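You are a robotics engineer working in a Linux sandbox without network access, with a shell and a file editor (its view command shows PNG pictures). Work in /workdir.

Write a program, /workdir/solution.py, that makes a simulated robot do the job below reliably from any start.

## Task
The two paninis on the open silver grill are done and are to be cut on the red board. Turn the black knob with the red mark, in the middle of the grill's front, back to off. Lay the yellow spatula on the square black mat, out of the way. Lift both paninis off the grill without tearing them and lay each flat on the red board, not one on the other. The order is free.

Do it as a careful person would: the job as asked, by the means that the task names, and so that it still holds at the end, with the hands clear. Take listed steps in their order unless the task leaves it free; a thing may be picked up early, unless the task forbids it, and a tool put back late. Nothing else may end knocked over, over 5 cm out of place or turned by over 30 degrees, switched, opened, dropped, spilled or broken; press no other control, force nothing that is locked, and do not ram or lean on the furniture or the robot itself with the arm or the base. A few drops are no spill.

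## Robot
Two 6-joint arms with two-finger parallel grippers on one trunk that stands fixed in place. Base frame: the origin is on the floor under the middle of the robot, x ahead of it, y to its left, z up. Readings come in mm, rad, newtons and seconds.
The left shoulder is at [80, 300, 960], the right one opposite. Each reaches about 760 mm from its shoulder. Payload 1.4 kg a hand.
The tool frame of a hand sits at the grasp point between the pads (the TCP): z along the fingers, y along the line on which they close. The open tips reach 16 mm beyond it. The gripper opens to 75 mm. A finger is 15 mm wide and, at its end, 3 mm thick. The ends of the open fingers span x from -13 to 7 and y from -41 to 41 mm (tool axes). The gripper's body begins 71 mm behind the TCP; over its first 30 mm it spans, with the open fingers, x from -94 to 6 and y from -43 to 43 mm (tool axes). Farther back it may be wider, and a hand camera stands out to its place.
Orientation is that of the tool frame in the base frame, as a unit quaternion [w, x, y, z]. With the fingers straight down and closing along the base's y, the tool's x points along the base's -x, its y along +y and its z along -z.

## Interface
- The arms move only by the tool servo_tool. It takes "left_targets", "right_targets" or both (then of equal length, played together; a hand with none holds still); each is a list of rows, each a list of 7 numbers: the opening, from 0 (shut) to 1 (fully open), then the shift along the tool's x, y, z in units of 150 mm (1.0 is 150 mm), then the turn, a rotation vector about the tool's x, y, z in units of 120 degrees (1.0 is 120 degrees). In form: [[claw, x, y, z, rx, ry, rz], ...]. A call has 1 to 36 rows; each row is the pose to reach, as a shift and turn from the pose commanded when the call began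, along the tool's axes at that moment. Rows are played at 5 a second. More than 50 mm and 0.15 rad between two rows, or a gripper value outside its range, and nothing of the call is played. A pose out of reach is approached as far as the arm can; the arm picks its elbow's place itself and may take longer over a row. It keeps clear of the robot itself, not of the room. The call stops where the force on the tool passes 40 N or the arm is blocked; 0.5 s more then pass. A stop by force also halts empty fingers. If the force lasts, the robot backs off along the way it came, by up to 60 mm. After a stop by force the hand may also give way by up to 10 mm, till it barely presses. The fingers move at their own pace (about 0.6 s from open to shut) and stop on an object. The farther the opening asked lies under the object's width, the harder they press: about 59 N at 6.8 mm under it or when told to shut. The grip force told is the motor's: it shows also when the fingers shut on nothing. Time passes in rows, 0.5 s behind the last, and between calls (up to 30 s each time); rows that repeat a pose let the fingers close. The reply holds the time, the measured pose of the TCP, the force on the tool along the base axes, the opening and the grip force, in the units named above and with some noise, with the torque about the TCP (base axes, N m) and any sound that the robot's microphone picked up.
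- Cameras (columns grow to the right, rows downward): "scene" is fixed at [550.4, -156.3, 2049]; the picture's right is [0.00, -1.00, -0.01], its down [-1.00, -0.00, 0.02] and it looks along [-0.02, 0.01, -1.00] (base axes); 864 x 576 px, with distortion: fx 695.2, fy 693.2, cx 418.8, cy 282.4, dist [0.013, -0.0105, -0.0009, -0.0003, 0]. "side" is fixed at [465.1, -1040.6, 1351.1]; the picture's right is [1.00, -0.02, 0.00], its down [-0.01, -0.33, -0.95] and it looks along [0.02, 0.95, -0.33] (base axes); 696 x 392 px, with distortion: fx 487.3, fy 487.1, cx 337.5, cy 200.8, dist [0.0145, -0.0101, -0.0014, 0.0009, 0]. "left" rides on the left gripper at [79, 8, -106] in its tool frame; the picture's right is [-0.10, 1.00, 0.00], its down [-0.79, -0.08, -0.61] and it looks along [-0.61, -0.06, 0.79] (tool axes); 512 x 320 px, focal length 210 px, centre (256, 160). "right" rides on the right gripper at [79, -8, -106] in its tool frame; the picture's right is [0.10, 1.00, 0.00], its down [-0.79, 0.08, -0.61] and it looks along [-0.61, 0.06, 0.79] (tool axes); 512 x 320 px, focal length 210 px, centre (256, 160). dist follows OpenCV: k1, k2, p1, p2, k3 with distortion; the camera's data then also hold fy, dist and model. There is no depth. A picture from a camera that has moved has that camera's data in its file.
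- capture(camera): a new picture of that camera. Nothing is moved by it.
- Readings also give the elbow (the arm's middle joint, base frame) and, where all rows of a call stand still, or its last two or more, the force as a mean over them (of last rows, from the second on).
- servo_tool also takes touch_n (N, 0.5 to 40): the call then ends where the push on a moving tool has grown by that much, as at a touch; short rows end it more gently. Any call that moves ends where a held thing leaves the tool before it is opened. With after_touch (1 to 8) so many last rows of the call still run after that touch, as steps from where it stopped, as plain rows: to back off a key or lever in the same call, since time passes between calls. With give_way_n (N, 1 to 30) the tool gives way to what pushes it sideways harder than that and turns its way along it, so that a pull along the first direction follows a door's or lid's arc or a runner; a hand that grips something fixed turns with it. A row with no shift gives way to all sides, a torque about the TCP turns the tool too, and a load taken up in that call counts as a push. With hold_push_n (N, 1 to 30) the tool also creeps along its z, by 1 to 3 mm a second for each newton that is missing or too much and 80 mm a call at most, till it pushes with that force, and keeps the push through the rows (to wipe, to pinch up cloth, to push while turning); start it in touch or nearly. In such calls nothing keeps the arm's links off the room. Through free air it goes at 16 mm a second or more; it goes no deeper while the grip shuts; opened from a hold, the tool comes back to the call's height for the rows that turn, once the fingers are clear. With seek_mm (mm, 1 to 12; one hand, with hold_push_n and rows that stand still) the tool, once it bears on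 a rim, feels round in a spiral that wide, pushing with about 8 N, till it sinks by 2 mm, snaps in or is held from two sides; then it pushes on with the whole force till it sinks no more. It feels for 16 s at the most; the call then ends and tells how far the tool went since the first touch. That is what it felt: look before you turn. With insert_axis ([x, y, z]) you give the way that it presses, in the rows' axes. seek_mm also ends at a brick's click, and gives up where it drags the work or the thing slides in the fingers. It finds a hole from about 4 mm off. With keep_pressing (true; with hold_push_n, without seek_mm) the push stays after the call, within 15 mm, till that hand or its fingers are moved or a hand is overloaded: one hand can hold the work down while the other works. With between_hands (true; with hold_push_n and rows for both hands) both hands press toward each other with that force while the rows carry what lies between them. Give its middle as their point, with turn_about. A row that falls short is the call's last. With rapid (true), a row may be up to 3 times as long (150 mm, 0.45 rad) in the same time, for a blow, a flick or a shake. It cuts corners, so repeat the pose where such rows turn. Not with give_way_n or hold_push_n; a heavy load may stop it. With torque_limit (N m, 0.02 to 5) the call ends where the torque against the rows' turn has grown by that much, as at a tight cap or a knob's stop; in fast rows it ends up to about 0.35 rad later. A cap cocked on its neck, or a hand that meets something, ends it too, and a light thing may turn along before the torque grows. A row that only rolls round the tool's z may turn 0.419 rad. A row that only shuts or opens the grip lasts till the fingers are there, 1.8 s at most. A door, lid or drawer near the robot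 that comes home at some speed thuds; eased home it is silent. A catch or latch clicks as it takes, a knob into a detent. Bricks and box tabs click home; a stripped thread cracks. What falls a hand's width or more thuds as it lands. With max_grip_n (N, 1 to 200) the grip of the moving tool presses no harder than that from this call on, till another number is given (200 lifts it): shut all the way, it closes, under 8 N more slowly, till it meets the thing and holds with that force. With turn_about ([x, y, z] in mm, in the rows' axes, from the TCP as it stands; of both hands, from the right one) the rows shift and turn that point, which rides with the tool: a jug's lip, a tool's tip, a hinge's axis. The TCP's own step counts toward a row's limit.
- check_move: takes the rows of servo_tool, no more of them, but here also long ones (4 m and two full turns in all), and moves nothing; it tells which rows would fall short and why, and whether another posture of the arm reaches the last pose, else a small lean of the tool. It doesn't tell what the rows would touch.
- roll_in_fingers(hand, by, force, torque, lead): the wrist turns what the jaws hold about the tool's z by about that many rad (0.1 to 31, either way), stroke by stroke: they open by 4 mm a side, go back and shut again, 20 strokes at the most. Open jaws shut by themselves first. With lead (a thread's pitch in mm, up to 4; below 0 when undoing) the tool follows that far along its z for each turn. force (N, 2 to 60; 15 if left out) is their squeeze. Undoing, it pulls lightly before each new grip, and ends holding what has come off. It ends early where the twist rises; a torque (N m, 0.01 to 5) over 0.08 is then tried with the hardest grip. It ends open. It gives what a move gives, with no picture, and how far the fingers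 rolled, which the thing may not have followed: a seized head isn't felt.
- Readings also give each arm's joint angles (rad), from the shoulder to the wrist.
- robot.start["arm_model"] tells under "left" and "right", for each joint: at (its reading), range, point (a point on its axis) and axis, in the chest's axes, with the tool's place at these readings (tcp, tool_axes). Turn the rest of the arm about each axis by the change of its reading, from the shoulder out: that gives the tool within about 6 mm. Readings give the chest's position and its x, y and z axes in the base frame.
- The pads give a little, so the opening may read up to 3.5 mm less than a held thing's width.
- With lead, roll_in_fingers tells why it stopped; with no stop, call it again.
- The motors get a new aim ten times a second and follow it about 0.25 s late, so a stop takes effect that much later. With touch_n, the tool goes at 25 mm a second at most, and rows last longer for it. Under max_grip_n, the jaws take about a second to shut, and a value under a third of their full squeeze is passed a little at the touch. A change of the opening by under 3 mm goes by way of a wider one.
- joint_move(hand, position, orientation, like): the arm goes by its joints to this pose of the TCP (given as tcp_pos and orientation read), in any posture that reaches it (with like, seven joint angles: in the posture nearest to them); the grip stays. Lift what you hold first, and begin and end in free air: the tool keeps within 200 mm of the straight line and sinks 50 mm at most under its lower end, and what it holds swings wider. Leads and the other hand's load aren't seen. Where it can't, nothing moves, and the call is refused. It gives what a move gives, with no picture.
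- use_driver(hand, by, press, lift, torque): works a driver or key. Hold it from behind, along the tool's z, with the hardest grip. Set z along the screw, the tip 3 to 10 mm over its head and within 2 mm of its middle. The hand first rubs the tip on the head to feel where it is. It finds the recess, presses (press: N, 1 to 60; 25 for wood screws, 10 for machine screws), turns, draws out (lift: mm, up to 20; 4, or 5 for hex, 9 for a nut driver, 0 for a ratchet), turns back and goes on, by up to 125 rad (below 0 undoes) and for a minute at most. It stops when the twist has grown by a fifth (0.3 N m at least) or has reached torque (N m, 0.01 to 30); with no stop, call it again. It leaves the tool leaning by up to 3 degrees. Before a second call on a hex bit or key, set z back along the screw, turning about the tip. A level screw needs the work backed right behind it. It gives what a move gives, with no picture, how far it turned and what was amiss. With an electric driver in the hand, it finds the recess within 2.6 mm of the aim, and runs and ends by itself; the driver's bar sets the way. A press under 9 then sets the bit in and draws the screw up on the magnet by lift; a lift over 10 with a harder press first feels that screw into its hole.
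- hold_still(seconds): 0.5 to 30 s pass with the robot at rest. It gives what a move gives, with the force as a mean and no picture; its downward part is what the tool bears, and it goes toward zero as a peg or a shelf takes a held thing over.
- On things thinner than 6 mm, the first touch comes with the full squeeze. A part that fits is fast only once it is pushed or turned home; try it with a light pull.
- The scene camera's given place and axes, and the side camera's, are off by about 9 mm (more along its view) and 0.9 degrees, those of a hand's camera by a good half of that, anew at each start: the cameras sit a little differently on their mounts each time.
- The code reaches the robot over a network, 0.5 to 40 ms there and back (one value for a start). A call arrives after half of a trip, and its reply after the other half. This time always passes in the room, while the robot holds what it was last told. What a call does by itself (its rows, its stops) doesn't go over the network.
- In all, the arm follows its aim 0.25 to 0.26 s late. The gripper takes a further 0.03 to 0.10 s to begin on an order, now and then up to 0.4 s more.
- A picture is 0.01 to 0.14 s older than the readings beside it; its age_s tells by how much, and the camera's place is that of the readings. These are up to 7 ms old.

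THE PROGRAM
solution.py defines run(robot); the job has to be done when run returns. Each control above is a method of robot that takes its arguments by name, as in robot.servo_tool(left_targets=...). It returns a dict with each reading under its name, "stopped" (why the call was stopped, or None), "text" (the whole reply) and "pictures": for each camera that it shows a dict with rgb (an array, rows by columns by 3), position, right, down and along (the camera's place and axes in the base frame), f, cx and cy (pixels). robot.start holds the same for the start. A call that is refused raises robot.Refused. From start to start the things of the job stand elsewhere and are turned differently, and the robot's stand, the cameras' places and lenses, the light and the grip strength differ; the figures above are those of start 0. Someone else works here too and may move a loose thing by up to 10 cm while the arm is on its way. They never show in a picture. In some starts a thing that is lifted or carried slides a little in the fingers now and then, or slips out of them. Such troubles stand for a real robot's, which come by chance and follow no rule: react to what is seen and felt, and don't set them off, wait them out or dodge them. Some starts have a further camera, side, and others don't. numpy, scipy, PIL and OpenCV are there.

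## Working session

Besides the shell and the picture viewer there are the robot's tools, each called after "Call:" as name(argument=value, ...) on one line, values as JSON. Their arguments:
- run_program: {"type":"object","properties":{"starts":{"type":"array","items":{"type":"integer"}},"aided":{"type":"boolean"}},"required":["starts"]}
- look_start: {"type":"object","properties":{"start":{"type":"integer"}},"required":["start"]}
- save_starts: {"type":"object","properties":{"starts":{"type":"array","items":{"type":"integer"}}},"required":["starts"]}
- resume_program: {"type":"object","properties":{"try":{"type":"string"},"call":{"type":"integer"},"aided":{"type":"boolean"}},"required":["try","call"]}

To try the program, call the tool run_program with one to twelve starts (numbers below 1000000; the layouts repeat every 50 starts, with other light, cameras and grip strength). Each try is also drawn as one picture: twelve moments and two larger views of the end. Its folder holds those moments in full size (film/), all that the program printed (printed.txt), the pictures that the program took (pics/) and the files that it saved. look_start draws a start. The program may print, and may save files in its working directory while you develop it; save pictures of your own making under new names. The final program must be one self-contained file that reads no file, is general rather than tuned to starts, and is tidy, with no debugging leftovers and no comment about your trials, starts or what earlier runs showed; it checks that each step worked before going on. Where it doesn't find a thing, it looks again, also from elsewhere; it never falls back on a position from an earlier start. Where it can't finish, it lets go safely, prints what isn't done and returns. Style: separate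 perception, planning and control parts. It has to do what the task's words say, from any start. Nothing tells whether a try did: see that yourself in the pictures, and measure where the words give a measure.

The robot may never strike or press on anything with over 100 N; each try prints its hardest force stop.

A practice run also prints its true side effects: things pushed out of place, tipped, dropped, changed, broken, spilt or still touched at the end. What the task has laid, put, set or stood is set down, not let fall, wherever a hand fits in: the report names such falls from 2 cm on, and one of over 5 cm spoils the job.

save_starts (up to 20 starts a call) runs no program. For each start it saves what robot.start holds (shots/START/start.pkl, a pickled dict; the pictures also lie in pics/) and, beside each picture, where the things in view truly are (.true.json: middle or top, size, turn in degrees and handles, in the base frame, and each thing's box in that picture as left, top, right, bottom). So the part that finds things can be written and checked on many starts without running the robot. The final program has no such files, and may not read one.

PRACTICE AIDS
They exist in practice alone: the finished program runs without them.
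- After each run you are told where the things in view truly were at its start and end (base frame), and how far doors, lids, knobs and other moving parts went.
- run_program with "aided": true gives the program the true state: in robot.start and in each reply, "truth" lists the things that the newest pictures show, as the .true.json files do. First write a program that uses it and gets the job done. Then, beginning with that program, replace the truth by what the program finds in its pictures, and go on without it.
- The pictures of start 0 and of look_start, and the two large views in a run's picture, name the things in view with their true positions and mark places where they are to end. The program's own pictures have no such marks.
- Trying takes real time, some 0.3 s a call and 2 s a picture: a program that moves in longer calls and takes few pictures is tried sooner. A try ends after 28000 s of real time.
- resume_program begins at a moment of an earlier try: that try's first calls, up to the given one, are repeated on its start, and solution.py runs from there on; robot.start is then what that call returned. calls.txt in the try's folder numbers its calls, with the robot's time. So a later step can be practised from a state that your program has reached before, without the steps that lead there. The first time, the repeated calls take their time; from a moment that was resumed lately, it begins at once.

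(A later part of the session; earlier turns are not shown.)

Call:
resume_program(try="045_start461", call=20, aided=true)

```text
start 461: the program ran to its end; ended at 152 s after 62 calls; force stops 0; side effects: none; picture: runs/049_start461/film.png
truly, at the start (base frame, mm): function dial middle [512.0, -468.0, 957.0], turned to 80.5 degrees (shut 0.0, open 80.0); high heat spatula middle [550.0, -131.0, 936.0], turned -90.0 degrees; table mat top [528.0, 238.0, 916.0], turned -122.0 degrees; panini middle [620.0, -407.0, 1024.0]; board top [550.0, -130.0, 921.0], turned 0.0 degrees; panini middle [616.0, -540.0, 1024.0]; table mat middle [528.0, 238.0, 913.0], turned -122.0 degrees; heat dial middle [512.0, -540.0, 956.0], turned to 216.0 degrees (shut 0.0, open 216.0); top right drawer unit drawer middle [542.0, -540.0, 778.0], slid to 0.0 (shut 0.0, open 475.0); panini grill middle [650.0, -470.0, 974.0], turned -90.0 degrees; middle cabinet drawer middle [542.0, 35.0, 778.0], slid to 0.0 (shut 0.0, open 475.0); dinner plate middle [550.0, 650.0, 922.0], turned -90.0 degrees
truly, at the end (base frame, mm): function dial middle [512.0, -468.0, 957.0], turned to 80.5 degrees (shut 0.0, open 80.0); high heat spatula middle [529.0, 237.0, 935.0], turned -167.0 degrees; table mat top [535.0, 227.0, 916.0], turned -125.0 degrees; panini middle [620.0, -407.0, 1024.0]; board top [550.0, -130.0, 921.0], turned 0.0 degrees; panini middle [616.0, -540.0, 1024.0]; heat dial middle [512.0, -540.0, 956.0], turned to 216.0 degrees (shut 0.0, open 216.0); dinner plate middle [550.0, 650.0, 922.0], turned -90.0 degrees; panini grill middle [650.0, -470.0, 974.0], turned -90.0 degrees; top right drawer unit drawer middle [542.0, -540.0, 778.0], slid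 to 0.0 (shut 0.0, open 475.0); table mat middle [535.0, 227.0, 913.0], turned -125.0 degrees
truly, parts that move: function dial turns from 0 (shut) to 80 (open) degrees: 80.5 at the start, 80.5 to 80.5 on the way, 80.5 at the end; heat dial turns from 0 (shut) to 216 (open) degrees: 216 at the start, 216 to 216 on the way, 216 at the end; top right drawer unit drawer slides from 0 (shut) to 475 (open) mm: 0 at the start, 0 to 0 on the way, 0 at the end; middle cabinet drawer slides from 0 (shut) to 475 (open) mm: 0 at the start, 0 to 0 on the way, 0 at the end; second right drawer unit drawer slides from 0 (shut) to 475 (open) mm: 0 at the start, 0 to 0 on the way, 0 at the end; upper grill plate turns from 0 (shut) to 21 (open) degrees: 2.6 at the start, 2.6 to 2.6 on the way, 2.6 at the end; left cabinet drawer slides from 0 (shut) to 475 (open) mm: 0 at the start, 0 to 0 on the way, 0 at the end; kettle switch turns from 0 (shut) to 14 (open) degrees: 0 at the start, 0 to 0 on the way, 0 at the end
```

Call:
resume_program(try="044_start451", call=19, aided=true)

```text
start 451: the program ran to its end; ended at 129 s after 57 calls; force stops 0; side effects: none; picture: runs/050_start451/film.png
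truly, at the start (base frame, mm): function dial middle [512.0, -518.0, 957.0], turned to 80.5 degrees (shut 0.0, open 80.0); high heat spatula middle [550.0, -181.0, 936.0], turned -90.0 degrees; table mat top [460.0, 221.0, 916.0], turned 169.0 degrees; panini middle [620.0, -457.0, 1024.0]; board top [550.0, -180.0, 921.0], turned 0.0 degrees; panini middle [616.0, -590.0, 1024.0]; table mat middle [460.0, 221.0, 913.0], turned 169.0 degrees; heat dial middle [512.0, -590.0, 956.0], turned to 216.0 degrees (shut 0.0, open 216.0); dinner plate middle [550.0, 600.0, 922.0], turned -90.0 degrees; top right drawer unit drawer middle [542.0, -590.0, 778.0], slid to 0.0 (shut 0.0, open 475.0); panini grill middle [650.0, -520.0, 974.0], turned -90.0 degrees; left cabinet drawer middle [542.0, 555.0, 778.0], slid to 0.0 (shut 0.0, open 475.0); plastic board middle [550.0, -180.0, 915.0], turned 0.0 degrees
truly, at the end (base frame, mm): function dial middle [512.0, -518.0, 957.0], turned to 80.5 degrees (shut 0.0, open 80.0); high heat spatula middle [417.0, 207.0, 935.0], turned -142.0 degrees; table mat top [469.0, 215.0, 916.0], turned 171.0 degrees; panini middle [620.0, -457.0, 1024.0]; board top [550.0, -179.0, 921.0], turned 0.0 degrees; panini middle [616.0, -590.0, 1024.0]; heat dial middle [512.0, -590.0, 956.0], turned to 216.0 degrees (shut 0.0, open 216.0); dinner plate middle [550.0, 600.0, 922.0], turned -90.0 degrees; table mat middle [469.0, 215.0, 913.0], turned 171.0 degrees; left cabinet drawer middle [542.0, 555.0, 778.0], slid to 0.0 (shut 0.0, open 475.0); panini grill middle [650.0, -520.0, 974.0], turned -90.0 degrees; top right drawer unit drawer middle [542.0, -590.0, 778.0], slid to 0.0 (shut 0.0, open 475.0)
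truly, parts that move: function dial turns from 0 (shut) to 80 (open) degrees: 80.5 at the start, 80.5 to 80.5 on the way, 80.5 at the end; heat dial turns from 0 (shut) to 216 (open) degrees: 216 at the start, 216 to 216 on the way, 216 at the end; top right drawer unit drawer slides from 0 (shut) to 475 (open) mm: 0 at the start, 0 to 0 on the way, 0 at the end; left cabinet drawer slides from 0 (shut) to 475 (open) mm: 0 at the start, 0 to 0 on the way, 0 at the end; second right drawer unit drawer slides from 0 (shut) to 475 (open) mm: 0 at the start, 0 to 0 on the way, 0 at the end; upper grill plate turns from 0 (shut) to 21 (open) degrees: 2.6 at the start, 1.9 to 2.6 on the way, 1.9 at the end; middle cabinet drawer slides from 0 (shut) to 475 (open) mm: 0 at the start, 0 to 0 on the way, 0 at the end
```

Call:
resume_program(try="040_start432", call=33, aided=true)

```text
start 432: the program ran to its end; ended at 109 s after 27 calls; force stops 0; side effects: none; picture: runs/051_start432/film.png
truly, at the start (base frame, mm): function dial middle [512.0, -568.0, 957.0], turned to 80.5 degrees (shut 0.0, open 80.0); high heat spatula middle [550.0, -231.0, 936.0], turned -90.0 degrees; table mat top [457.0, 126.0, 916.0], turned -110.0 degrees; panini middle [620.0, -507.0, 1024.0]; board top [550.0, -230.0, 921.0], turned 0.0 degrees; panini middle [616.0, -640.0, 1024.0]; table mat middle [457.0, 126.0, 913.0], turned -110.0 degrees; heat dial middle [512.0, -640.0, 956.0], turned to 216.0 degrees (shut 0.0, open 216.0); dinner plate middle [550.0, 550.0, 922.0], turned -90.0 degrees; left cabinet drawer middle [542.0, 505.0, 778.0], slid to 0.0 (shut 0.0, open 475.0); plastic board middle [550.0, -230.0, 915.0], turned 0.0 degrees; panini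 grill middle [650.0, -570.0, 974.0], turned -90.0 degrees; top right drawer unit drawer middle [542.0, -640.0, 778.0], slid to 0.0 (shut 0.0, open 475.0)
truly, at the end (base frame, mm): function dial middle [512.0, -568.0, 957.0], turned to -0.7 degrees (shut 0.0, open 80.0); high heat spatula middle [432.0, 101.0, 933.0], turned -163.0 degrees; table mat top [456.0, 129.0, 916.0], turned -109.0 degrees; panini middle [620.0, -507.0, 1024.0]; board top [550.0, -230.0, 921.0], turned 0.0 degrees; panini middle [616.0, -640.0, 1024.0]; heat dial middle [512.0, -640.0, 956.0], turned to 216.0 degrees (shut 0.0, open 216.0); dinner plate middle [550.0, 550.0, 922.0], turned -90.0 degrees; panini grill middle [650.0, -570.0, 974.0], turned -90.0 degrees; plastic board middle [550.0, -230.0, 915.0], turned 0.0 degrees; top right drawer unit drawer middle [542.0, -640.0, 778.0], slid to 0.0 (shut 0.0, open 475.0); table mat middle [456.0, 129.0, 913.0], turned -109.0 degrees; drip drawer middle [660.0, -682.0, 929.0], slid to 0.0 (shut 0.0, open 95.0)
truly, parts that move: function dial turns from 0 (shut) to 80 (open) degrees: 80.5 at the start, -0.7 to 80.5 on the way, -0.7 at the end; heat dial turns from 0 (shut) to 216 (open) degrees: 216 at the start, 216 to 216 on the way, 216 at the end; left cabinet drawer slides from 0 (shut) to 475 (open) mm: 0 at the start, 0 to 0 on the way, 0 at the end; top right drawer unit drawer slides from 0 (shut) to 475 (open) mm: 0 at the start, 0 to 0 on the way, 0 at the end; drip drawer slides from 0 (shut) to 95 (open) mm: 0 at the start, 0 to 0 on the way, 0 at the end; second right drawer unit drawer slides from 0 (shut) to 475 (open) mm: 0 at the start, 0 to 0 on the way, 0 at the end; upper grill plate turns from 0 (shut) to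 21 (open) degrees: 2.1 at the start, 2.1 to 2.1 on the way, 2.1 at the end; middle cabinet drawer slides from 0 (shut) to 475 (open) mm: 0 at the start, 0 to 0 on the way, 0 at the end
```

```bash
cd /workdir; cat runs/049_start461/printed.txt runs/050_start451/printed.txt runs/051_start432/printed.txt | grep -v "^   pic" | cut -c1-170; ls runs/046_start463
```

```text
47.7 r travel n6 p[ 432 -457  976] e[-0.8 -2.5  5.8] 0.9d F[ 0 -1  2] M[-1  7  6] w75.0 g0.0 K80.5 S623,-50,940/85.0/175 P620,-407,1024 P616,-540,1024 A550,-130,915 M528,
   knob share 0.96 [ 520.7 -469.4  957.2] [ 517.  -469.3  958. ] casing 0.5 angle 84.0 lit True
49.8 r travel n6 p[ 272 -498 1056] e[ 1.8  1.6 -3.5] 0.7d F[-2  5 -6] M[-5 -8 -3] w75.0 g0.2   
SCENE G [ 640 -473 1004]-1 B [ 552 -135  921]-1 M [538 234 916]56 S [628 -63 916]-96 -257 [('[ 613 -546 1004]-56', -347), ('[ 618 -413 1004]-35', -199)]
HOLD right mat=False neck=True along -7 tilt -24 lean -35 skew 0 cost 61
56.5 r travel n22 p[ 601  -79 1000] e[-2.7 -2.5 -0. ] 0.6d F[-10  -5  -4] M[  1  -5 -10] w75.0 g0.1 A550,-130,915  
   spatula share 68/90/9/69 [-3.5 19.8  9.6]
spatula: it has rolled over and needs another hold
57.6 r open n1 p[ 601  -78 1001] e[-2.4 -2.1  0.9] 0.5d F[-6 -2 -2] M[ 0  3 -3] w75.0 g0.0   
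58.7 r move n3 p[ 586  -89 1033] e[  1.2   2.9 -12.1] 0.9d F[3 1 0] M[-1 -5 -2] w75.0 g0.1   
63.5 r travel n21 p[ 274 -500 1058] e[ 3.9 -0.2 -2.4] 0.8d F[ 4 -4  4] M[0 0 5] w75.0 g0.1   
SCENE G [ 640 -473 1004]-1 B [ 552 -135  921]-1 M [538 234 916]56 S [628 -63 916]-96 -257 [('[ 613 -546 1004]-56', -346), ('[ 618 -413 1004]-35', -199)]
HOLD left mat=False neck=False along -139 tilt -42 lean 20 skew 30 cost 91
70.7 l travel n18 p[611 100 998] e[-0.8  2.8  2.5] 0.8d F[-12   3  -4] M[-2 -6  2] w75.0 g0.0 A550,-130,915  
   spatula share 68/75/58/82 [-7.3 -4.4  6. ]
72.0 l move n2 p[621  90 973] e[-0.7  2.1  2.7] 0.4d F[3 0 1] M[ 8 15  9] w66.0 g0.0   
72.7 l settle n1 p[622  89 972] e[-0.2  0.6  2. ] 0.4d F[-4  2  0] M[2 9 4] w66.0 g0.0   
75.0 l move n9 p[651  62 950] e[ 2.4  6.3 17.4] 1.3d F[-14   6   1] M[ -7   5 -12] w66.0 g0.1 S623,-51,940/81.0/175  
78.0 l shut n2 p[655  55 945] e[ 6.4 -0.4 12.1] 2.0d F[-8  4  0] M[-13 -10  -1] w15.3 g29.9 S708,-38,942/119.0/104  
78.9 l shut n2 p[657  54 945] e[ 8.5 -1.6 12.5] 2.6d F[2 0 2] M[ 8 11 -1] w15.0 g60.0 S710,-39,943/118.0/105  
81.0 l move n8 p[630  64 962] e[  1.4   1.  -16.3] 1.7d F[ 8 -2  0] M[-3 -1 -2] w15.0 g60.3 S684,-29,952/119.0/102  
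83.8 l travel n11 p[503 169 978] e[ 1.9  1.9 -5.5] 1.4d F[5 1 0] M[13  4  3] w15.0 g59.9 S498,57,980/90.0/100  
   hover [-0.   0.1  0. ] [-0.  0.  0.]
84.8 l settle n1 p[499 168 982] e[-1.7  0.6 -1.3] 0.4d F[3 0 0] M[14  4  7] w15.0 g60.2 S494,56,986/89.0/101  
86.8 l move n7 p[500 167 945] e[-1.2 -0.6  3.6] 0.8d F[4 1 2] M[15  9  6] w14.8 g59.8 S494,56,950/89.0/102  
87.9 l open n1 p[507 163 951] e[ 5.6 -4.3 10.1] 3.4d F[4 0 2] M[ 7 -2  3] w66.3 g0.0 S457,53,926/74.0/172 M526,238,913  
89.0 l move n3 p[499 165 992] e[-1.7 -2.5 -1. ] 1.4d F[-3  0 -2] M[-3 -6 -2] w66.3 g0.1   
94.3 l travel n24 p[ 275  500 1059] e[ 5.3 -0.2 -1.2] 0.7d F[2 2 3] M[ 3 -6 -5] w75.0 g0.1   
SCENE G [ 640 -473 1004]-1 B [ 552 -135  921]-1 M [536 233 916]56 S [464  48 918]-108 -201 [('[ 613 -546 1004]-57', -347), ('[ 618 -413 1004]-34', -200)]
HOLD left mat=True neck=False along -91 tilt -15 lean 10 skew 15 cost 18
100.4 l travel n20 p[ 484  150 1011] e[0.2 2.2 3.1] 0.9d F[1 0 1] M[0 5 6] w75.0 g0.1 A550,-130,915  
   spatula share 50/95/44/64 [-6.4  2.3 18.2]
102.0 l move n1 p[481 150 984] e[ 2.4  2.8 -8.1] 1.6d F[ 6 -2  2] M[5 5 4] w66.0 g0.0   
102.8 l settle n1 p[480 147 997] e[ 0.9 -0.2  5.1] 0.8d F[ 6 -1  3] M[7 5 2] w66.0 g0.0   
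103.5 l settle n1 p[478 148 991] e[-1.   0.8 -0.7] 0.1d F[-7  2 -4] M[ 3 -6 10] w66.0 g0.2   
105.4 l move n7 p[485 135 960] e[-1.2  0.1 10.4] 1.6d F[0 1 2] M[ 3  7 -4] w66.0 g0.0   
107.9 l shut n2 p[483 134 955] e[-2.5 -1.2  5.6] 0.9d F[2 0 1] M[ 4  7 -1] w25.0 g29.0 S488,48,929/93.0/175  
108.8 l shut n2 p[483 134 955] e[-2.5 -1.2  5.5] 0.9d F[1 0 2] M[ 4  4 -1] w24.6 g58.5   
110.8 l move n7 p[484 136 994] e[-1.3  0.5  0.3] 0.3d F[-6  2 -4] M[-3 -6 -3] w24.6 g58.5 S488,48,969/93.0/175  
113.5 l travel n11 p[500 329 979] e[-1.2 -1.8 -8.3] 1.6d F[5 0 0] M[ 7 10  3] w24.6 g58.1 S537,243,951/115.0/175  
   hover [-0.   0.1  0. ] [-0.2  0.1  0. ]
114.6 l settle n1 p[501 332 985] e[-0.9  1.1 -1.8] 0.6d F[-3 -2 -4] M[10 -1 10] w24.6 g57.2 S538,245,959/115.0/176  
116.5 l move n7 p[506 331 955] e[4.1 0.4 9.7] 1.4d F[8 0 5] M[-10   5   2] w24.4 g57.8 S543,244,931/115.0/176  
117.4 l open n1 p[503 331 950] e[1.7 0.2 4.8] 1.1d F[4 1 0] M[-2  3  4] w65.9 g0.0 S543,247,935/115.0/174  
118.5 l move n3 p[ 504  331 1009] e[ 3.   0.1 11.9] 2.2d F[-8  0 -4] M[-2 -7  7] w65.9 g0.0 S543,247,935/115.0/175  
122.5 l travel n17 p[ 274  500 1059] e[ 4.  -0.2 -1.2] 0.7d F[4 1 2] M[ 4 -1 -9] w74.9 g0.1   
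SCENE G [ 640 -473 1004]-1 B [ 552 -135  921]-1 M [536 233 916]56 S [557 242 916]-65 -15 [('[ 618 -413 1004]-34', -199), ('[ 613 -546 1004]-56', -346)]
HOLD left mat=True neck=False along -88 tilt -45 lean 0 skew 0 cost 9
127.8 l travel n16 p[502 353 989] e[-3.9  2.1  1.5] 1.2d F[-2 -1  0] M[ 4 10  7] w74.9 g0.0   
   spatula share 61/89/49/49 [-8.6 -4.9  0.7]
129.1 l move n2 p[507 343 961] e[0.5 1.4 4.8] 0.8d F[-5 -2  1] M[ 1 13  7] w65.9 g0.1   
129.9 l settle n1 p[507 342 954] e[ 0.2  0.1 -2. ] 0.3d F[4 2 2] M[ 3 10  6] w65.9 g0.0   
131.8 l move n7 p[524 320 938] e[ 6.7  5.6 11.9] 2.8d F[-4  1  4] M[  5 -15  15] w65.9 g0.0 S553,236,935/113.0/175 M535,227,913  
134.5 l shut n2 p[527 319 938] e[ 9.2  4.3 11. ] 3.8d F[-2 -1  3] M[ 3 -3  2] w24.4 g29.3 S559,237,935/113.0/175 M535,226,913 A550,-130,915  
135.5 l shut n2 p[527 318 938] e[ 9.2  4.1 11. ] 3.8d F[-2  1  2] M[ 2 -7 -2] w24.2 g58.5   
137.4 l move n7 p[517 316 971] e[-0.6  1.3 -0.3] 0.6d F[-4  0 -3] M[-4 -9 -3] w24.2 g57.9 S549,235,966/114.0/174  
143.7 l travel n29 p[436 215 966] e[-1.8  0.7 -6.6] 1.9d F[ 4 -1  2] M[ 1 11 -7] w24.1 g58.2 S523,240,951/-167.0/178  
   hover [0.1 0.1 0. ] [  8.2 -11.4   0. ]
144.8 l settle n1 p[438 215 972] e[-0.4  0.4 -0.5] 0.2d F[3 0 0] M[ 1 13 -6] w24.1 g58.1 S525,240,959/-167.0/178  
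146.8 l move n7 p[442 212 943] e[ 4.  -2.2 12.6] 2.4d F[0 0 2] M[ 1  5 -6] w24.1 g58.1 S530,237,934/-167.0/176  
147.7 l open n1 p[442 213 942] e[ 3.9 -1.6 11.9] 2.5d F[ 1 -1  3] M[ 0 11  1] w65.7 g0.0 S529,237,935/-167.0/175 M535,227,913  
148.8 l move n3 p[441 212 982] e[ 2.7 -1.8 -0.2] 1.0d F[ 0  0 -3] M[-7 -9 -3] w65.7 g0.0   
151.7 l travel n12 p[ 269  499 1058] e[-1.4 -0.8 -2.3] 0.5d F[-3 -5 -6] M[ 6 -3  7] w74.6 g0.0   
SCENE G [ 640 -473 1004]-1 B [ 552 -135  921]-1 M [545 223 916]54 S [545 235 916]14 2 [('[ 613 -546 1004]-57', -346), ('[ 618 -413 1004]-34', -199)]
                                                                                                                                                                          
   knob share 0.83 [ 523.3 -508.   943. ] [ 519.6 -508.3  944. ] casing 2.0 angle 82.0 lit True
45.2 r travel n6 p[ 271 -499 1054] e[ 0.8  1.  -5.7] 1.1d F[ 1  2 -4] M[-5 -5  3] w74.8 g0.0   
SCENE G [ 643 -509 1004]1 B [ 543 -173  921]1 M [447 225 916]-10 S [ 587 -342  910]13 -456 [('[ 621 -579 1004]-54', -344), ('[ 621 -445 1004]-34', -197)]
HOLD right mat=True neck=False along -88 tilt -45 lean 0 skew 15 cost 14
49.9 r travel n10 p[ 471 -362  984] e[ 0.8 -0.2  1.8] 0.3d F[ 2 -2  3] M[ 3 11  7] w74.8 g0.0 A550,-180,915  
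   spatula share 35/54/46/24 [  3.3   0.6 -22.9]
51.7 r travel n4 p[ 432 -347  992] e[2.3 0.1 0.7] 0.4d F[ 3 -2  2] M[3 1 6] w74.8 g0.0   
   spatula share 36/53/43/21 [ -2.   -0.2 -14.8]
53.0 r travel n2 p[ 429 -375 1007] e[-0.7  2.1 -0.1] 0.5d F[-5  3 -4] M[-4 -6 -9] w74.8 g0.0   
   spatula share 36/39/49/61 [ -9.9  -3.4 -11.7]
55.0 r move n5 p[ 468 -374  942] e[-0.6 -1.1  4. ] 0.7d F[-5  1  0] M[ -5  -4 -12] w66.0 g0.0   
55.8 r settle n1 p[ 468 -372  938] e[-0.4  0.3 -0.3] 0.2d F[2 0 3] M[ 2  9 -4] w66.0 g0.1   
57.7 r move n7 p[ 494 -371  915] e[-4.5  0.2  6.8] 0.5d F[-10   0   8] M[17  2 24] w66.0 g0.0   
60.5 r shut n2 p[ 502 -361  914] e[ 3.  10.6  6.2] 2.9d F[-5  1  3] M[-1  1 27] w28.2 g27.6 S594,-342,930/-168.0/144  
61.4 r shut n2 p[ 504 -350  915] e[ 5.3 21.5  6.5] 5.8d F[0 2 4] M[-4  4 46] w25.2 g56.7 S595,-337,931/-172.0/141  
63.4 r move n7 p[ 496 -347  941] e[ -2.8  24.9 -12.2] 6.5d F[ 0  3 -4] M[ 7 -9 54] w24.0 g49.0 S587,-336,943/-174.0/135  
spatula: the right arm finds no free way
65.9 r move n7 p[ 503 -345  920] e[-1.   5.1  4.9] 1.3d F[0 0 1] M[ 2  5 11] w23.2 g56.0 S594,-339,927/-175.0/135  
67.1 r open n1 p[ 504 -348  919] e[0.2 1.6 4.1] 0.6d F[0 0 2] M[3 4 5] w75.0 g0.0 S594,-340,927/-175.0/129 A550,-179,915  
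68.2 r move n3 p[ 478 -352  952] e[-1.1  2.6 -6.6] 0.9d F[ 3  1 -4] M[ -3  -5 -11] w75.0 g0.2   
71.2 r travel n12 p[ 272 -496 1056] e[ 2.   3.8 -4.3] 0.5d F[-2  4 -4] M[-5 -7 -4] w75.0 g0.0   
SCENE G [ 643 -509 1004]1 B [ 543 -172  921]1 M [447 225 916]-10 S [ 590 -333  910]6 -443 [('[ 621 -580 1004]-54', -345), ('[ 621 -445 1004]-34', -198)]
HOLD right mat=True neck=False along -130 tilt -30 lean 0 skew 0 cost 18
74.8 r travel n8 p[ 438 -349  995] e[-1.2  0.1  4.7] 0.4d F[ 2 -1  2] M[0 9 6] w75.0 g0.0 A550,-179,915  
   spatula share 28/41/44/59 [ 1.7 -6.3 -3. ]
76.4 r move n3 p[ 445 -355  959] e[-0.4  1.1  5.5] 0.7d F[2 0 3] M[-2  8 -4] w66.0 g0.0   
77.1 r settle n1 p[ 445 -356  952] e[-0.5  0.3 -1.8] 0.2d F[1 2 3] M[-3 15 -4] w66.0 g0.0   
79.0 r move n7 p[ 466 -356  920] e[-0.2 -2.2  1.6] 0.3d F[-2 -2  4] M[8 3 9] w66.0 g0.0   
82.0 r shut n2 p[ 467 -352  919] e[0.8 1.9 1.1] 1.7d F[-2  0  3] M[ -2 -12  19] w21.6 g25.6 S596,-340,928/-176.0/127  
83.0 r shut n2 p[ 467 -348  919] e[1.2 5.5 1.1] 2.6d F[0 1 3] M[-4  2 28] w20.4 g51.3 S597,-339,929/-177.0/123  
85.5 r move n7 p[ 466 -344  960] e[ 0.2  9.9 -3.7] 3.1d F[ 0  0 -1] M[ -2 -16  34] w14.4 g54.9 S596,-339,957/-180.0/97  
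93.1 r travel n35 p[347 127 965] e[ 3.6 -1.6  5.1] 1.3d F[ -7 -11  -4] M[ 10 -21 -10] w14.2 g52.4 S450,212,962/-148.0/96  
   hover [-0.1  0.3  0. ] [-1.2  0.3  0. ]
94.3 r settle n1 p[346 130 965] e[3.  1.4 5. ] 1.3d F[-4 -7 -2] M[ 12 -25  -9] w14.2 g52.8 S451,214,962/-148.0/96  
95.0 r settle n1 p[345 131 964] e[1.6 2.4 3.4] 0.9d F[ 0 -2  1] M[  7 -24  -1] w14.2 g52.6 S449,215,961/-148.0/95  
97.0 r move n7 p[346 135 927] e[2.5 6.7 8.7] 1.6d F[-2 -4  4] M[  8 -25  -8] w14.0 g52.8 S451,219,944/-148.0/93  
98.3 r open n1 p[341 140 928] e[-2.2 12.2  9.8] 2.5d F[ 0 -2  3] M[  3 -13  -1] w66.0 g0.0 S443,236,933/-144.0/178 M466,215,913  
99.4 r move n3 p[334 128 962] e[-9.4  0.2 -7.9] 2.4d F[-4 -6 -3] M[ 7 -5  5] w66.0 g0.0 S442,235,935/-144.0/175  
104.8 r travel n24 p[ 274 -503 1058] e[ 4.4 -3.1 -1.6] 0.6d F[ 2 -1  1] M[-6 -1 -8] w75.0 g0.1   
SCENE G [ 643 -508 1004]1 B [ 543 -172  921]1 M [453 219 916]-8 S [435 246 916]39 -13 [('[ 621 -580 1004]-54', -345), ('[ 621 -445 1004]-34', -198)]
HOLD left mat=True neck=False along -90 tilt -15 lean 0 skew 0 cost 3
109.2 l travel n11 p[ 356  181 1004] e[-0.5  0.1  2.6] 0.4d F[1 1 2] M[-5 10 -8] w75.0 g0.0 A550,-179,915  
   spatula share 50/82/51/51 [31.3  0.2 -6.1]
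110.7 l move n3 p[386 187 965] e[-0.1 -1.2  5.2] 0.7d F[3 0 3] M[ 0 10  2] w66.0 g0.0   
111.5 l settle n1 p[385 189 960] e[-0.7  0.8 -0.3] 0.3d F[1 0 1] M[1 5 4] w66.0 g0.1   
113.2 l move n6 p[392 193 933] e[-2.3 -1.1 11.8] 0.3d F[ 2 -3 11] M[28 31 13] w66.0 g0.1   
116.0 l shut n2 p[388 198 932] e[-6.3  4.4 10.9] 1.4d F[-4  2  7] M[3 2 4] w24.2 g26.5 S439,239,935/-143.0/174 M472,210,913  
116.9 l shut n2 p[388 198 932] e[-6.1  4.5 10.9] 1.5d F[-2  1  6] M[ 3  5 -2] w23.8 g57.0 S440,239,935/-143.0/174  
118.9 l move n7 p[393 195 964] e[-1.6  1.4 -2.1] 0.8d F[-4  1 -2] M[ 5 -3 -2] w23.8 g57.5 S444,237,966/-143.0/174  
120.0 l travel n3 p[374 158 964] e[ 1.9 -0.3 -3.8] 0.7d F[ 1  1 -2] M[-7 -5 -5] w23.8 g57.1 S424,200,964/-141.0/175  
   hover [-0.1  0.1  0. ] [ 5.9 -4.4  0. ]
121.2 l settle n1 p[371 158 968] e[-0.5  0.4  0.9] 0.3d F[ 3 -1  2] M[-1  7 -5] w23.8 g57.8 S422,201,969/-141.0/174  
123.1 l move n7 p[370 157 934] e[-2.  -0.7  8.5] 0.4d F[ 4 -2  6] M[ 0 21  1] w23.8 g57.5 S420,200,935/-141.0/174  
124.5 l open n1 p[376 153 935] e[ 3.8 -4.5 10.1] 2.4d F[ 3 -3  5] M[ 6 20 -3] w65.6 g0.1 S417,207,935/-142.0/175 M469,215,913  
125.7 l move n3 p[368 158 976] e[-3.3  0.6 -1. ] 0.1d F[-3  2 -4] M[-10  -4   0] w65.6 g0.1   
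128.7 l travel n12 p[ 273  500 1058] e[ 2.8  0.3 -2.2] 1.0d F[2 0 0] M[5 5 7] w74.8 g0.1   
SCENE G [ 643 -508 1004]1 B [ 543 -172  921]1 M [456 219 916]-9 S [400 208 916]40 -9 [('[ 621 -580 1004]-54', -345), ('[ 621 -446 1004]-34', -198)]
                                                                                                                                                                          
   knob share 0.98 [ 509.5 -568.   965.6] [ 513.2 -568.2  964.9] casing -2.5 angle -4.0 lit False
63.6 r travel n6 p[ 272 -499 1055] e[ 2.1  0.8 -4.9] 0.8d F[ 2 -2  0] M[-3 -7  2] w74.6 g0.1   
SCENE G [ 636 -571 1004]-0 B [ 543 -232  921]-0 M [451 127 916]70 S [541  42 918]100 -58 [('[ 609 -640 1004]-54', -342), ('[ 613 -508 1004]-34', -199)]
HOLD left mat=True neck=True along -8 tilt -26 lean 28 skew 0 cost 37
69.8 l travel n20 p[ 520   54 1007] e[-0.4  0.6  2.7] 1.2d F[-1  1  1] M[3 5 0] w75.0 g0.1   
   spatula share 74/92/66/44 [ 0.7 -8.7  4.5]
spatula: it has rolled over and needs another hold
71.0 l open n1 p[ 520   54 1007] e[-0.5  0.5  2.7] 1.2d F[0 1 2] M[4 4 4] w75.0 g0.0   
72.2 l move n3 p[ 503   65 1039] e[  0.1  -2.5 -12.2] 1.4d F[-1  1 -3] M[-4 -8 -1] w75.0 g0.1   
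76.6 l travel n19 p[ 272  501 1055] e[ 2.   1.  -4.7] 1.0d F[5 4 4] M[ 3 -8  3] w75.0 g0.1   
SCENE G [ 636 -571 1004]-0 B [ 543 -232  921]-0 M [451 127 916]70 S [542  37 918]100 -62 [('[ 610 -641 1004]-54', -342), ('[ 613 -508 1004]-34', -199)]
HOLD right mat=True neck=False along -93 tilt -44 lean -10 skew 15 cost 36
82.9 r travel n20 p[548 -88 999] e[-0.5 -2.1  3.8] 0.5d F[-12  -2  -4] M[-3 -6 -5] w74.6 g0.0   
   spatula share 55/91/51/44 [ 3.8 20.3 -4.3]
84.5 r move n3 p[559 -61 962] e[-1.4 -2.6  3. ] 0.3d F[-4 -1  0] M[-6  5 -5] w65.6 g0.0   
85.3 r settle n1 p[560 -58 958] e[-1.   0.7 -0.5] 0.2d F[-7 -3  0] M[-2  8  1] w65.6 g0.1   
87.4 r move n8 p[572 -21 941] e[ 4.1  2.9 16.4] 2.1d F[-7 -4  1] M[-8 18  2] w65.5 g0.0 S548,45,935/-79.0/175 M457,129,913  
90.4 r shut n2 p[574 -17 937] e[ 6.7  6.8 12. ] 2.9d F[5 2 3] M[-6  0 -1] w14.5 g18.8 S591,54,935/-101.0/100  
91.4 r shut n2 p[574 -16 937] e[ 6.   7.8 11.7] 2.9d F[-7 -3  1] M[ 18 -13  -3] w14.0 g56.3   
93.3 r move n7 p[554 -28 955] e[ -2.9   2.2 -15.4] 1.9d F[-1  0 -4] M[ 2 -2  5] w14.0 g56.7 S571,44,947/-102.0/96 M456,129,913  
98.5 r travel n23 p[355  83 960] e[-0.5 -0.7 -9. ] 2.0d F[ 2  2 -1] M[-3  9 11] w14.0 g56.5 S430,94,954/-164.0/101  
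   hover [-0.   0.1  0. ] [-0.4  3.3  0. ]
99.7 r settle n1 p[354  83 970] e[-1.1 -0.4  1. ] 0.2d F[4 6 1] M[-1 11  6] w14.0 g55.7 S430,94,966/-165.0/100  
101.7 r move n7 p[356  85 942] e[ 0.6  1.1 15.2] 2.1d F[1 0 4] M[-16  36   2] w14.0 g56.3 S431,95,941/-165.0/98  
103.2 r open n1 p[356  84 943] e[ 0.9  0.9 15.6] 2.1d F[-1  0  0] M[ 3  1 -1] w66.2 g0.0 S432,101,933/-163.0/129  
104.4 r move n3 p[356  84 979] e[ 1.3  0.8 -0.5] 1.1d F[ 0 -1 -3] M[ 5 -5 -4] w66.2 g0.0   
109.4 r travel n22 p[ 274 -502 1058] e[ 4.  -1.7 -1.8] 0.5d F[ 4 -2  2] M[-4  0 -8] w75.0 g0.0   
SCENE G [ 636 -571 1004]-0 B [ 543 -232  921]-0 M [450 131 916]71 S [429 104 916]15 4 [('[ 609 -641 1004]-54', -342), ('[ 613 -508 1004]-33', -199)]
                                                                                                                                                                          
c01_right.pkl
c02_scene.pkl
c03_right.pkl
c04_scene.pkl
c05_left.pkl
c06_left.pkl
c07_left.pkl
c08_scene.pkl
c09_left.pkl
c10_left.pkl
c11_left.pkl
c12_scene.pkl
c13_left.pkl
c14_left.pkl
c15_left.pkl
c16_scene.pkl
c17_right.pkl
c18_right.pkl
c19_right.pkl
c20_scene.pkl
c21_scene.pkl
c22_scene.pkl
c23_scene.pkl
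c24_scene.pkl
c25_scene.pkl
calls.txt
film
film.png
pics
printed.txt
solution.py
start.pkl
```

```bash
cd /workdir; cp -r src /tmp/src_051; dev/build.sh final; awk 'length>100' solution.py; grep -c DEBUG solution.py; cat src/a_head.py src/c_hand.py
```

```text
1589 solution.py
0
"""Turn the grill off, lay the spatula on the mat and both paninis on the board.

The overhead camera gives a rough map of the counter.  Before each grasp the hand's
own camera measures the thing against the fingers, and after each step a new picture
tells whether it worked.  Lengths are in mm, in the robot's base frame.
"""
import itertools
from collections import Counter
from contextlib import suppress
from dataclasses import dataclass, replace
from functools import partial

import cv2
import numpy as np
from scipy.ndimage import gaussian_filter1d, minimum_filter1d
from scipy.spatial.transform import Rotation

# ======================================================================================
# Sizes of the room, the things and the hand
# ======================================================================================

COUNTER_FRONT, COUNTER_Z = 315.0, 910.0
BOARD_SIZE, BOARD_Z = (379.0, 259.0), COUNTER_Z + 11
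MAT_SIZE, MAT_Z = (301.0, 291.0), COUNTER_Z + 6
PLATE_SIZE, PLATE_Z = (240.0, 314.0), COUNTER_Z + 94       # the grill's black cooking plate
PANINI_THICKNESS = 40.0

# The grill's casing with its knobs, and its open lid: middle of the top, from the plate, and size.
GRILL_PARTS = (((0, 0, -20), (286, 334)), ((210, 0, 330), (170, 390)))

# The middle knob in the frame of the plate: its disc's centre and its axis (inward).
KNOB_OFFSET = np.array([-123.0, 2.0, -48.0])
KNOB_AXIS = np.array([0.985, 0.0, -0.174])
KNOB_RADIUS, KNOB_BAR_HEIGHT = 18.5, 18.0
PANEL_HEIGHT = 69.3         # of the grill's front, which bears the knobs

# The spatula as it lies: place along it (blade positive), half width, height.
SPATULA_PROFILE = np.array([
    [-155, 3, 4], [-150, 9, 5], [-140, 12, 7], [-110, 13, 13], [-70, 13, 21],
    [-30, 10.5, 28], [0, 9, 31], [20, 9, 29], [36, 10.5, 22], [50, 17, 15],
    [62, 28, 9], [72, 35, 5], [110, 37, 4], [150, 35, 6], [155, 31, 6]], float)
SPATULA_PARTS = (((-45, 0, 35), (220, 28)), ((105, 0, 12), (100, 74)))
ROLLED_SPATULA_PARTS = (((-85, 0, 22), (140, 26)), ((95, 0, 52), (120, 74)))
SPATULA_FEET = np.array([[85.0, 0, 0], [-135.0, 0, 0]])
SPATULA_MIDDLE = np.array([0, 0, 16.5])
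SPATULA_NECK = np.array([-10.0, 0, 27.0])

# In tool axes: a finger's rim, with y counted outward from its pad, and the hand's camera.
FINGER = np.array([[-58, 0, -62], [-9.5, 0, 12], [5.5, 0, 15.6], [5.5, 2.5, 15.6],
                   [6, 7, -12], [6, 23, -49], [6, 24, -62]])
CAMERA = np.array([79.0, 0.0, -106.0])
MAX_OPENING = 75.0

# How the things are held.
KNOB_SLANT = 20.0           # degrees between the fingers and the knob's axis
KNOB_TIP_GAP = 7.0          # from the fingertips to the knob's disc
PINCH_TIP_GAP = 6.0         # from the fingertips to what a panini lies on
PINCH_SEAT = 48.0           # from the TCP to a panini's middle once it fills the open jaws
PINCH_PUSH = 33.0           # the hand goes on to here, so that it surely does
ELBOW_ROOM = 12.0           # a panini that is nearer to another thing may be leaning on it
SPATULA_LIFT, SPATULA_HOVER, PANINI_LIFT = 45.0, 35.0, 50.0
KNOB_OPENING, NECK_OPENING, HANDLE_OPENING = 26.0, 48.0, 66.0
KNOB_GRIP = 20.0                            # N
SPATULA_GRIP, HANDLE_GRIP = 30.0, 55.0      # N, to take it and to keep its blade from sagging
PANINI_TOUCH, PANINI_GRIP = 8.0, 12.0       # N, to feel its width and to carry it


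# ======================================================================================
# Geometry
# ======================================================================================

UP = np.array([0.0, 0.0, 1.0])


def rot(vector):
    return Rotation.from_rotvec(vector).as_matrix()


def rotvec(matrix):
    return Rotation.from_matrix(matrix).as_rotvec()


def turn(axis, degrees):
    return rot(np.asarray(axis, float) * np.radians(degrees))


def unit(vector):
    return vector / np.linalg.norm(vector, axis=-1, keepdims=True)


def wrap(degrees, period=360.0):
    return (degrees + period / 2) % period - period / 2


@dataclass(frozen=True)
class Pose:
    p: np.ndarray
    R: np.ndarray

    @staticmethod
    def flat(x, y, z, yaw):
        return Pose(np.array([x, y, z], float), turn(UP, yaw))

    @property
    def yaw(self):
        return float(np.degrees(np.arctan2(self.R[1, 0], self.R[0, 0])))

    def apply(self, points):
        return np.asarray(points, float) @ self.R.T + self.p

    def local(self, points):
        return (np.asarray(points, float) - self.p) @ self.R

    def __matmul__(self, other):
        return Pose(self.apply(other.p), self.R @ other.R)

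    def inverse(self):
        return Pose(-self.R.T @ self.p, self.R.T)

    def shifted(self, shift):
        return Pose(self.p + shift, self.R)

    def advanced(self, distance):
        """Shifted along its own z, which for a hand is along the fingers."""
        return self.shifted(distance * self.R[:, 2])

    def at_height(self, z):
        return self.shifted(UP * (z - self.p[2]))

    def toward(self, other, share):
        return Pose(self.p + share * (other.p - self.p),
                    rot(share * rotvec(other.R @ self.R.T)) @ self.R)

    def gap(self, other):
        """Distance in mm and angle in degrees to another pose."""
        return (float(np.linalg.norm(other.p - self.p)),
                float(np.degrees(np.linalg.norm(rotvec(other.R @ self.R.T)))))


@dataclass(frozen=True)
class Block:
    """An upright box with rounded corners, given by the middle of its top."""
    top: Pose
    size: tuple
    rounding: float = 0.0

    def distance(self, points):
        """Seen from above; negative inside."""
        beyond = np.abs(self.top.local(points)[:, :2]) - np.array(self.size) / 2 + self.rounding
        return (np.linalg.norm(np.maximum(beyond, 0), axis=1) + np.minimum(beyond.max(axis=1), 0)
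                - self.rounding)


def resample(polygon, count):
    """Evenly spaced points on a closed polygon."""
    closed = np.vstack([polygon, polygon[:1]])
    arc = np.r_[0, np.cumsum(np.linalg.norm(np.diff(closed, axis=0), axis=1))]
    at = (np.arange(count) + 0.5) * arc[-1] / count
    return np.column_stack([np.interp(at, arc, column) for column in closed.T])


def rectangle(size):
    corners = np.array([[1, 1, 0], [-1, 1, 0], [-1, -1, 0], [1, -1, 0]]) * np.r_[size, 0] / 2
    return resample(corners, 120)


# ======================================================================================
# The map of the counter
# ======================================================================================

COUNTER = Block(Pose.flat(COUNTER_FRONT + 350, 0, COUNTER_Z, 0), (700, 3000))

SPATULA_OUTLINE = resample(np.vstack([SPATULA_PROFILE, SPATULA_PROFILE[::-1] * [1, -1, 1]]), 140)

# The spatula can rest face up, on its back or on either edge: its poses in a level frame.
SPATULA_LIES = [Pose(SPATULA_MIDDLE - R @ SPATULA_MIDDLE, R)
                for R in (turn([1, 0, 0], roll) for roll in (0, 180, 127, -127))]


@dataclass(frozen=True)
class Knob:
    pose: Pose              # at the middle of its disc: x inward along its axis, z toward off
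    angle: float            # degrees clockwise from off
    lit: bool               # its red mark glows while the grill is on

    @property
    def off(self):
        return abs(self.angle) < 6 and not self.lit


@dataclass(frozen=True)
class Panini:
    pose: Pose              # at the middle of its underside, x along its length
    outline: np.ndarray     # in that frame

    @property
    def footprint(self):
        return self.pose.apply(self.outline)

    @property
    def block(self):
        size = np.ptp(self.outline, axis=0)[:2] + 4
        return Block(self.pose.shifted(UP * PANINI_THICKNESS), tuple(size), size[1] / 2)


@dataclass(frozen=True)
class Scene:
    """Where the things lie; None for those that have not been found."""
    plate: Pose = None
    board: Pose = None
    mat: Pose = None
    spatula: Pose = None
    paninis: tuple = ()

    @property
    def complete(self):
        return all((self.plate, self.board, self.mat, self.spatula)) and len(self.paninis) == 2

    @property
    def surfaces(self):
        known = ((self.plate, PLATE_SIZE), (self.board, BOARD_SIZE), (self.mat, MAT_SIZE))
        return [COUNTER] + [Block(pose, size) for pose, size in known if pose]

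    @property
    def obstacles(self):
        blocks = self.surfaces + [panini.block for panini in self.paninis]
        for pose, parts in ((self.plate, GRILL_PARTS), (self.spatula, SPATULA_PARTS)):
            if pose:
                blocks += [Block(pose @ Pose.flat(*top, 0), size) for top, size in parts]
        return blocks

    def support(self, points):
        """The height of the surface under each point."""
        return np.max([np.where(block.distance(points) < 0, block.top.p[2], COUNTER_Z)
                       for block in self.surfaces], axis=0)

    def rested(self, spatula):
        """A spatula's pose at the height at which its blade and its handle bear it."""
        soles = [self.support(spatula.apply(SPATULA_FEET + [along, 0, 0])) for along in (-20, 20)]
        return spatula.at_height(np.max(soles, axis=0).mean())

    def without(self, panini):
        return replace(self, paninis=tuple(other for other in self.paninis if other is not panini))


# ======================================================================================
# Perception: measuring with the hand cameras
# ======================================================================================

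WIDE_SEARCH = (-30, -15, 0, 15, 30)     # mm; a hand sees things that far from where it expects them


def finger_rims(opening):
    return [(FINGER + [0, opening / 2, 0]) * [1, side, 1] for side in (1, -1)]


class HandCamera:
    """Takes its white from the counter and its true place from the fingers that it shows."""

    def __init__(self, picture, tool, opening):
        view = View(picture)
        grid = Grid(view, COUNTER_Z, 4.0)
        x, y = np.moveaxis(grid.points[..., :2] - tool.p[:2], -1, 0)
        ahead = (np.abs(x - 150) < 70) & (np.abs(y) < 330)
        self.white = counter_colour(grid.warp(view.rgb)[ahead])
        self.shades, self.mount_shift = [], np.zeros(3)
        self.learn_mount(picture, tool, opening)

    def view(self, picture, tool, opening):
        """The picture, with what the hand itself hides marked as out of sight."""
        self.learn_mount(picture, tool, opening)
        view = View(picture, self.mount_shift).balance(self.white)
        body = np.array(list(itertools.product((6, -94), (-45, 45), (-54, -80))))
        hidden = np.zeros(view.visible.shape, np.uint8)
        for part in (*finger_rims(opening), body):
            pixels = view.project(tool.apply(part)).astype(np.int32)
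            cv2.fillConvexPoly(hidden, cv2.convexHull(pixels), 1)
        view.visible = 1.0 - cv2.dilate(hidden, np.ones((5, 5), np.uint8)).astype(np.float32)
        return view

    def learn_mount(self, picture, tool, opening):
        """In the mean of several pictures the open fingers stay sharp and the rest fades."""
        if opening < MAX_OPENING - 2:
            return
        view = View(picture)
        self.shades.append(-np.log(view.rgb.mean(axis=2, dtype=np.float32) + 8))
        fingers = traced(*[resample(rim, 80) for rim in finger_rims(opening)])
        seen, share = search_contour(view, np.mean(self.shades, axis=0), fingers, tool,
                                     (4, 4, 4, 0.1, 0.1, 0.1), (-6, 0, 6))
        if DEBUG: self.share = share
        if share > 0.3:
            self.mount_shift = (tool.p - seen.p) @ view.pose.R


def knob_pose(plate):
    """Where the middle knob is to be expected on a grill with this plate."""
    axes = np.column_stack([KNOB_AXIS, [0, 1, 0], np.cross(KNOB_AXIS, [0, 1, 0])])
    return plate @ Pose(KNOB_OFFSET, axes)


def panel_patch(view, image, knob, height):
    """A map as seen on a plane in front of the knob's disc, with the places left and up of it."""
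    left, up = np.meshgrid(np.arange(-110, 110, 0.5), np.arange(-70, 70, 0.5))
    pixels = view.project(knob.apply(np.stack([np.full_like(up, -height), left, up], axis=-1)))
    clear = cv2.erode(sample(view.visible, pixels), np.ones((9, 9), np.uint8)) > 0.9
    return sample(image, pixels), clear, left, up


def line_direction(patch, region, left, up, angles):
    """Of these angles, clockwise from up, the one along which a patch has the straightest edges."""
    to_up, to_left = (slope[region] for slope in np.gradient(cv2.GaussianBlur(patch, (0, 0), 1.5)))
    left, up = left[region], up[region]

    def sharpness(angle):
        c, s = np.cos(np.radians(angle)), np.sin(np.radians(angle))
        lines = (10 * (left * c + up * s) + 1500).astype(int)
        sums = np.bincount(lines, to_left * c + to_up * s, 3000)
        return (gaussian_filter1d(sums, 5.0) ** 2).sum()

    return float(max(angles, key=sharpness))


def corrected_range(view, knob):
    """Move the knob along the line of sight until the grill's front shows at its true height."""
    patch, clear, left, up = panel_patch(view, view.light, knob, 0.0)
    clear &= np.abs(left) < 90
    counts, up = clear.sum(axis=1), up[:, 0]
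    slope = np.gradient(gaussian_filter1d((patch * clear).sum(axis=1) / np.maximum(counts, 1), 1.5))
    slope *= minimum_filter1d(counts, 9) > 20
    top = np.argmin(slope * (np.abs(up - 34) < 6))
    bottom = np.argmax(slope * (np.abs(up + 37) < 6))
    scale = PANEL_HEIGHT / max(up[top] - up[bottom], 1.0)
    return knob.shifted((scale - 1) * (knob.p - view.pose.p)) if abs(scale - 1) < 0.09 else knob


def measure_knob(view, guess, shifts=(0,)):
    """The black disc near a guess, preferring one that bears a red mark; or None."""
    bearings = np.linspace(0, 2 * np.pi, 48, endpoint=False)
    rim = traced(KNOB_RADIUS * np.column_stack([0 * bearings, np.sin(bearings), np.cos(bearings)]))
    shade, mark = np.log(view.light + 0.05), ramp(view.redness, 0.12, 0.25)

    def glows(pose):
        patch, _, left, up = panel_patch(view, mark, pose, KNOB_BAR_HEIGHT)
        return patch[np.hypot(left, up) < KNOB_RADIUS].sum() > 20

    pose, share = search_contour(view, ramp(shade, -0.3, -1.9), rim, guess,
                                 (12, 12, 12, 0, 0, 0), shifts, favoured=glows)
    if DEBUG: print(f"   knob share {share:.2f} {pose.p}", end=" ")
    if share < 0.5:
        return None
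    patch, clear, left, up = panel_patch(view, shade, pose, 0.0)
    casing = line_direction(patch, clear & (np.abs(up) > 29), left, up, np.arange(80, 100, 0.5))
    pose = corrected_range(view, pose @ Pose(np.zeros(3), turn([1, 0, 0], casing - 90)))
    patch, clear, left, up = panel_patch(view, shade, pose, 0.7 * KNOB_BAR_HEIGHT)
    angle = line_direction(patch, clear & (np.hypot(left, up) < 14), left, up, range(-45, 135))
    if DEBUG: print(f"{pose.p} casing {casing - 90:.1f} angle {angle:.1f} lit {glows(pose)}")
    return Knob(pose, angle, glows(pose))


def measure_spatula(view, guess, along, was_face_up):
    """Its level frame, true above all that far along it, and whether it is face up; or None."""
    fits, height = [], np.interp(along, SPATULA_PROFILE[:, 0], SPATULA_PROFILE[:, 2])
    for rolled, lie in enumerate(SPATULA_LIES):
        pose, share = search_contour(view, view.yellow, traced(lie.apply(SPATULA_OUTLINE)), guess,
                                     (12, 12, 7, 3, 3, 4), WIDE_SEARCH)
        spot = lie.apply([along, 0, height])
        level = Pose.flat(0, 0, 0, pose.yaw)
        level = level.shifted(pose.apply(spot) - level.apply(spot * [1, 0, 1]))
        fits.append((share, level, not rolled))
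    if DEBUG: print("   spatula share", '/'.join(f"{100 * f[0]:.0f}" for f in fits), max(fits, key=lambda f: f[0])[1].p - guess.p)
    share, level, face_up = max(fits, key=lambda fit: fit[0] + 0.08 * (fit[2] == was_face_up))
    return (level, face_up) if share > 0.55 and level.gap(guess)[0] < 40 else None


def measure_panini(view, guess, end):
    """Where it lies, true above all at that end; or None.

    Its picture tells the bearing well, but the range only roughly.
    """
    solid = np.vstack([guess.outline + UP * z for z in (1.0, PANINI_THICKNESS - 1.0)])
    pose, share = search_contour(view, view.bread, silhouette(solid), guess.pose,
                                 (8, 8, 6, 2, 2, 3), WIDE_SEARCH)
    shift, sight = pose.apply(end) - guess.pose.apply(end), unit(pose.apply(end) - view.pose.p)
    farther = shift @ sight
    if DEBUG: print(f"   panini share {share:.2f} {shift} farther {farther:.1f} {np.degrees(rotvec(pose.R @ guess.pose.R.T))}")
    if share < 0.6 or abs(farther) > 35:
        return None
    return guess.pose.shifted(shift - 0.6 * farther * sight)
```

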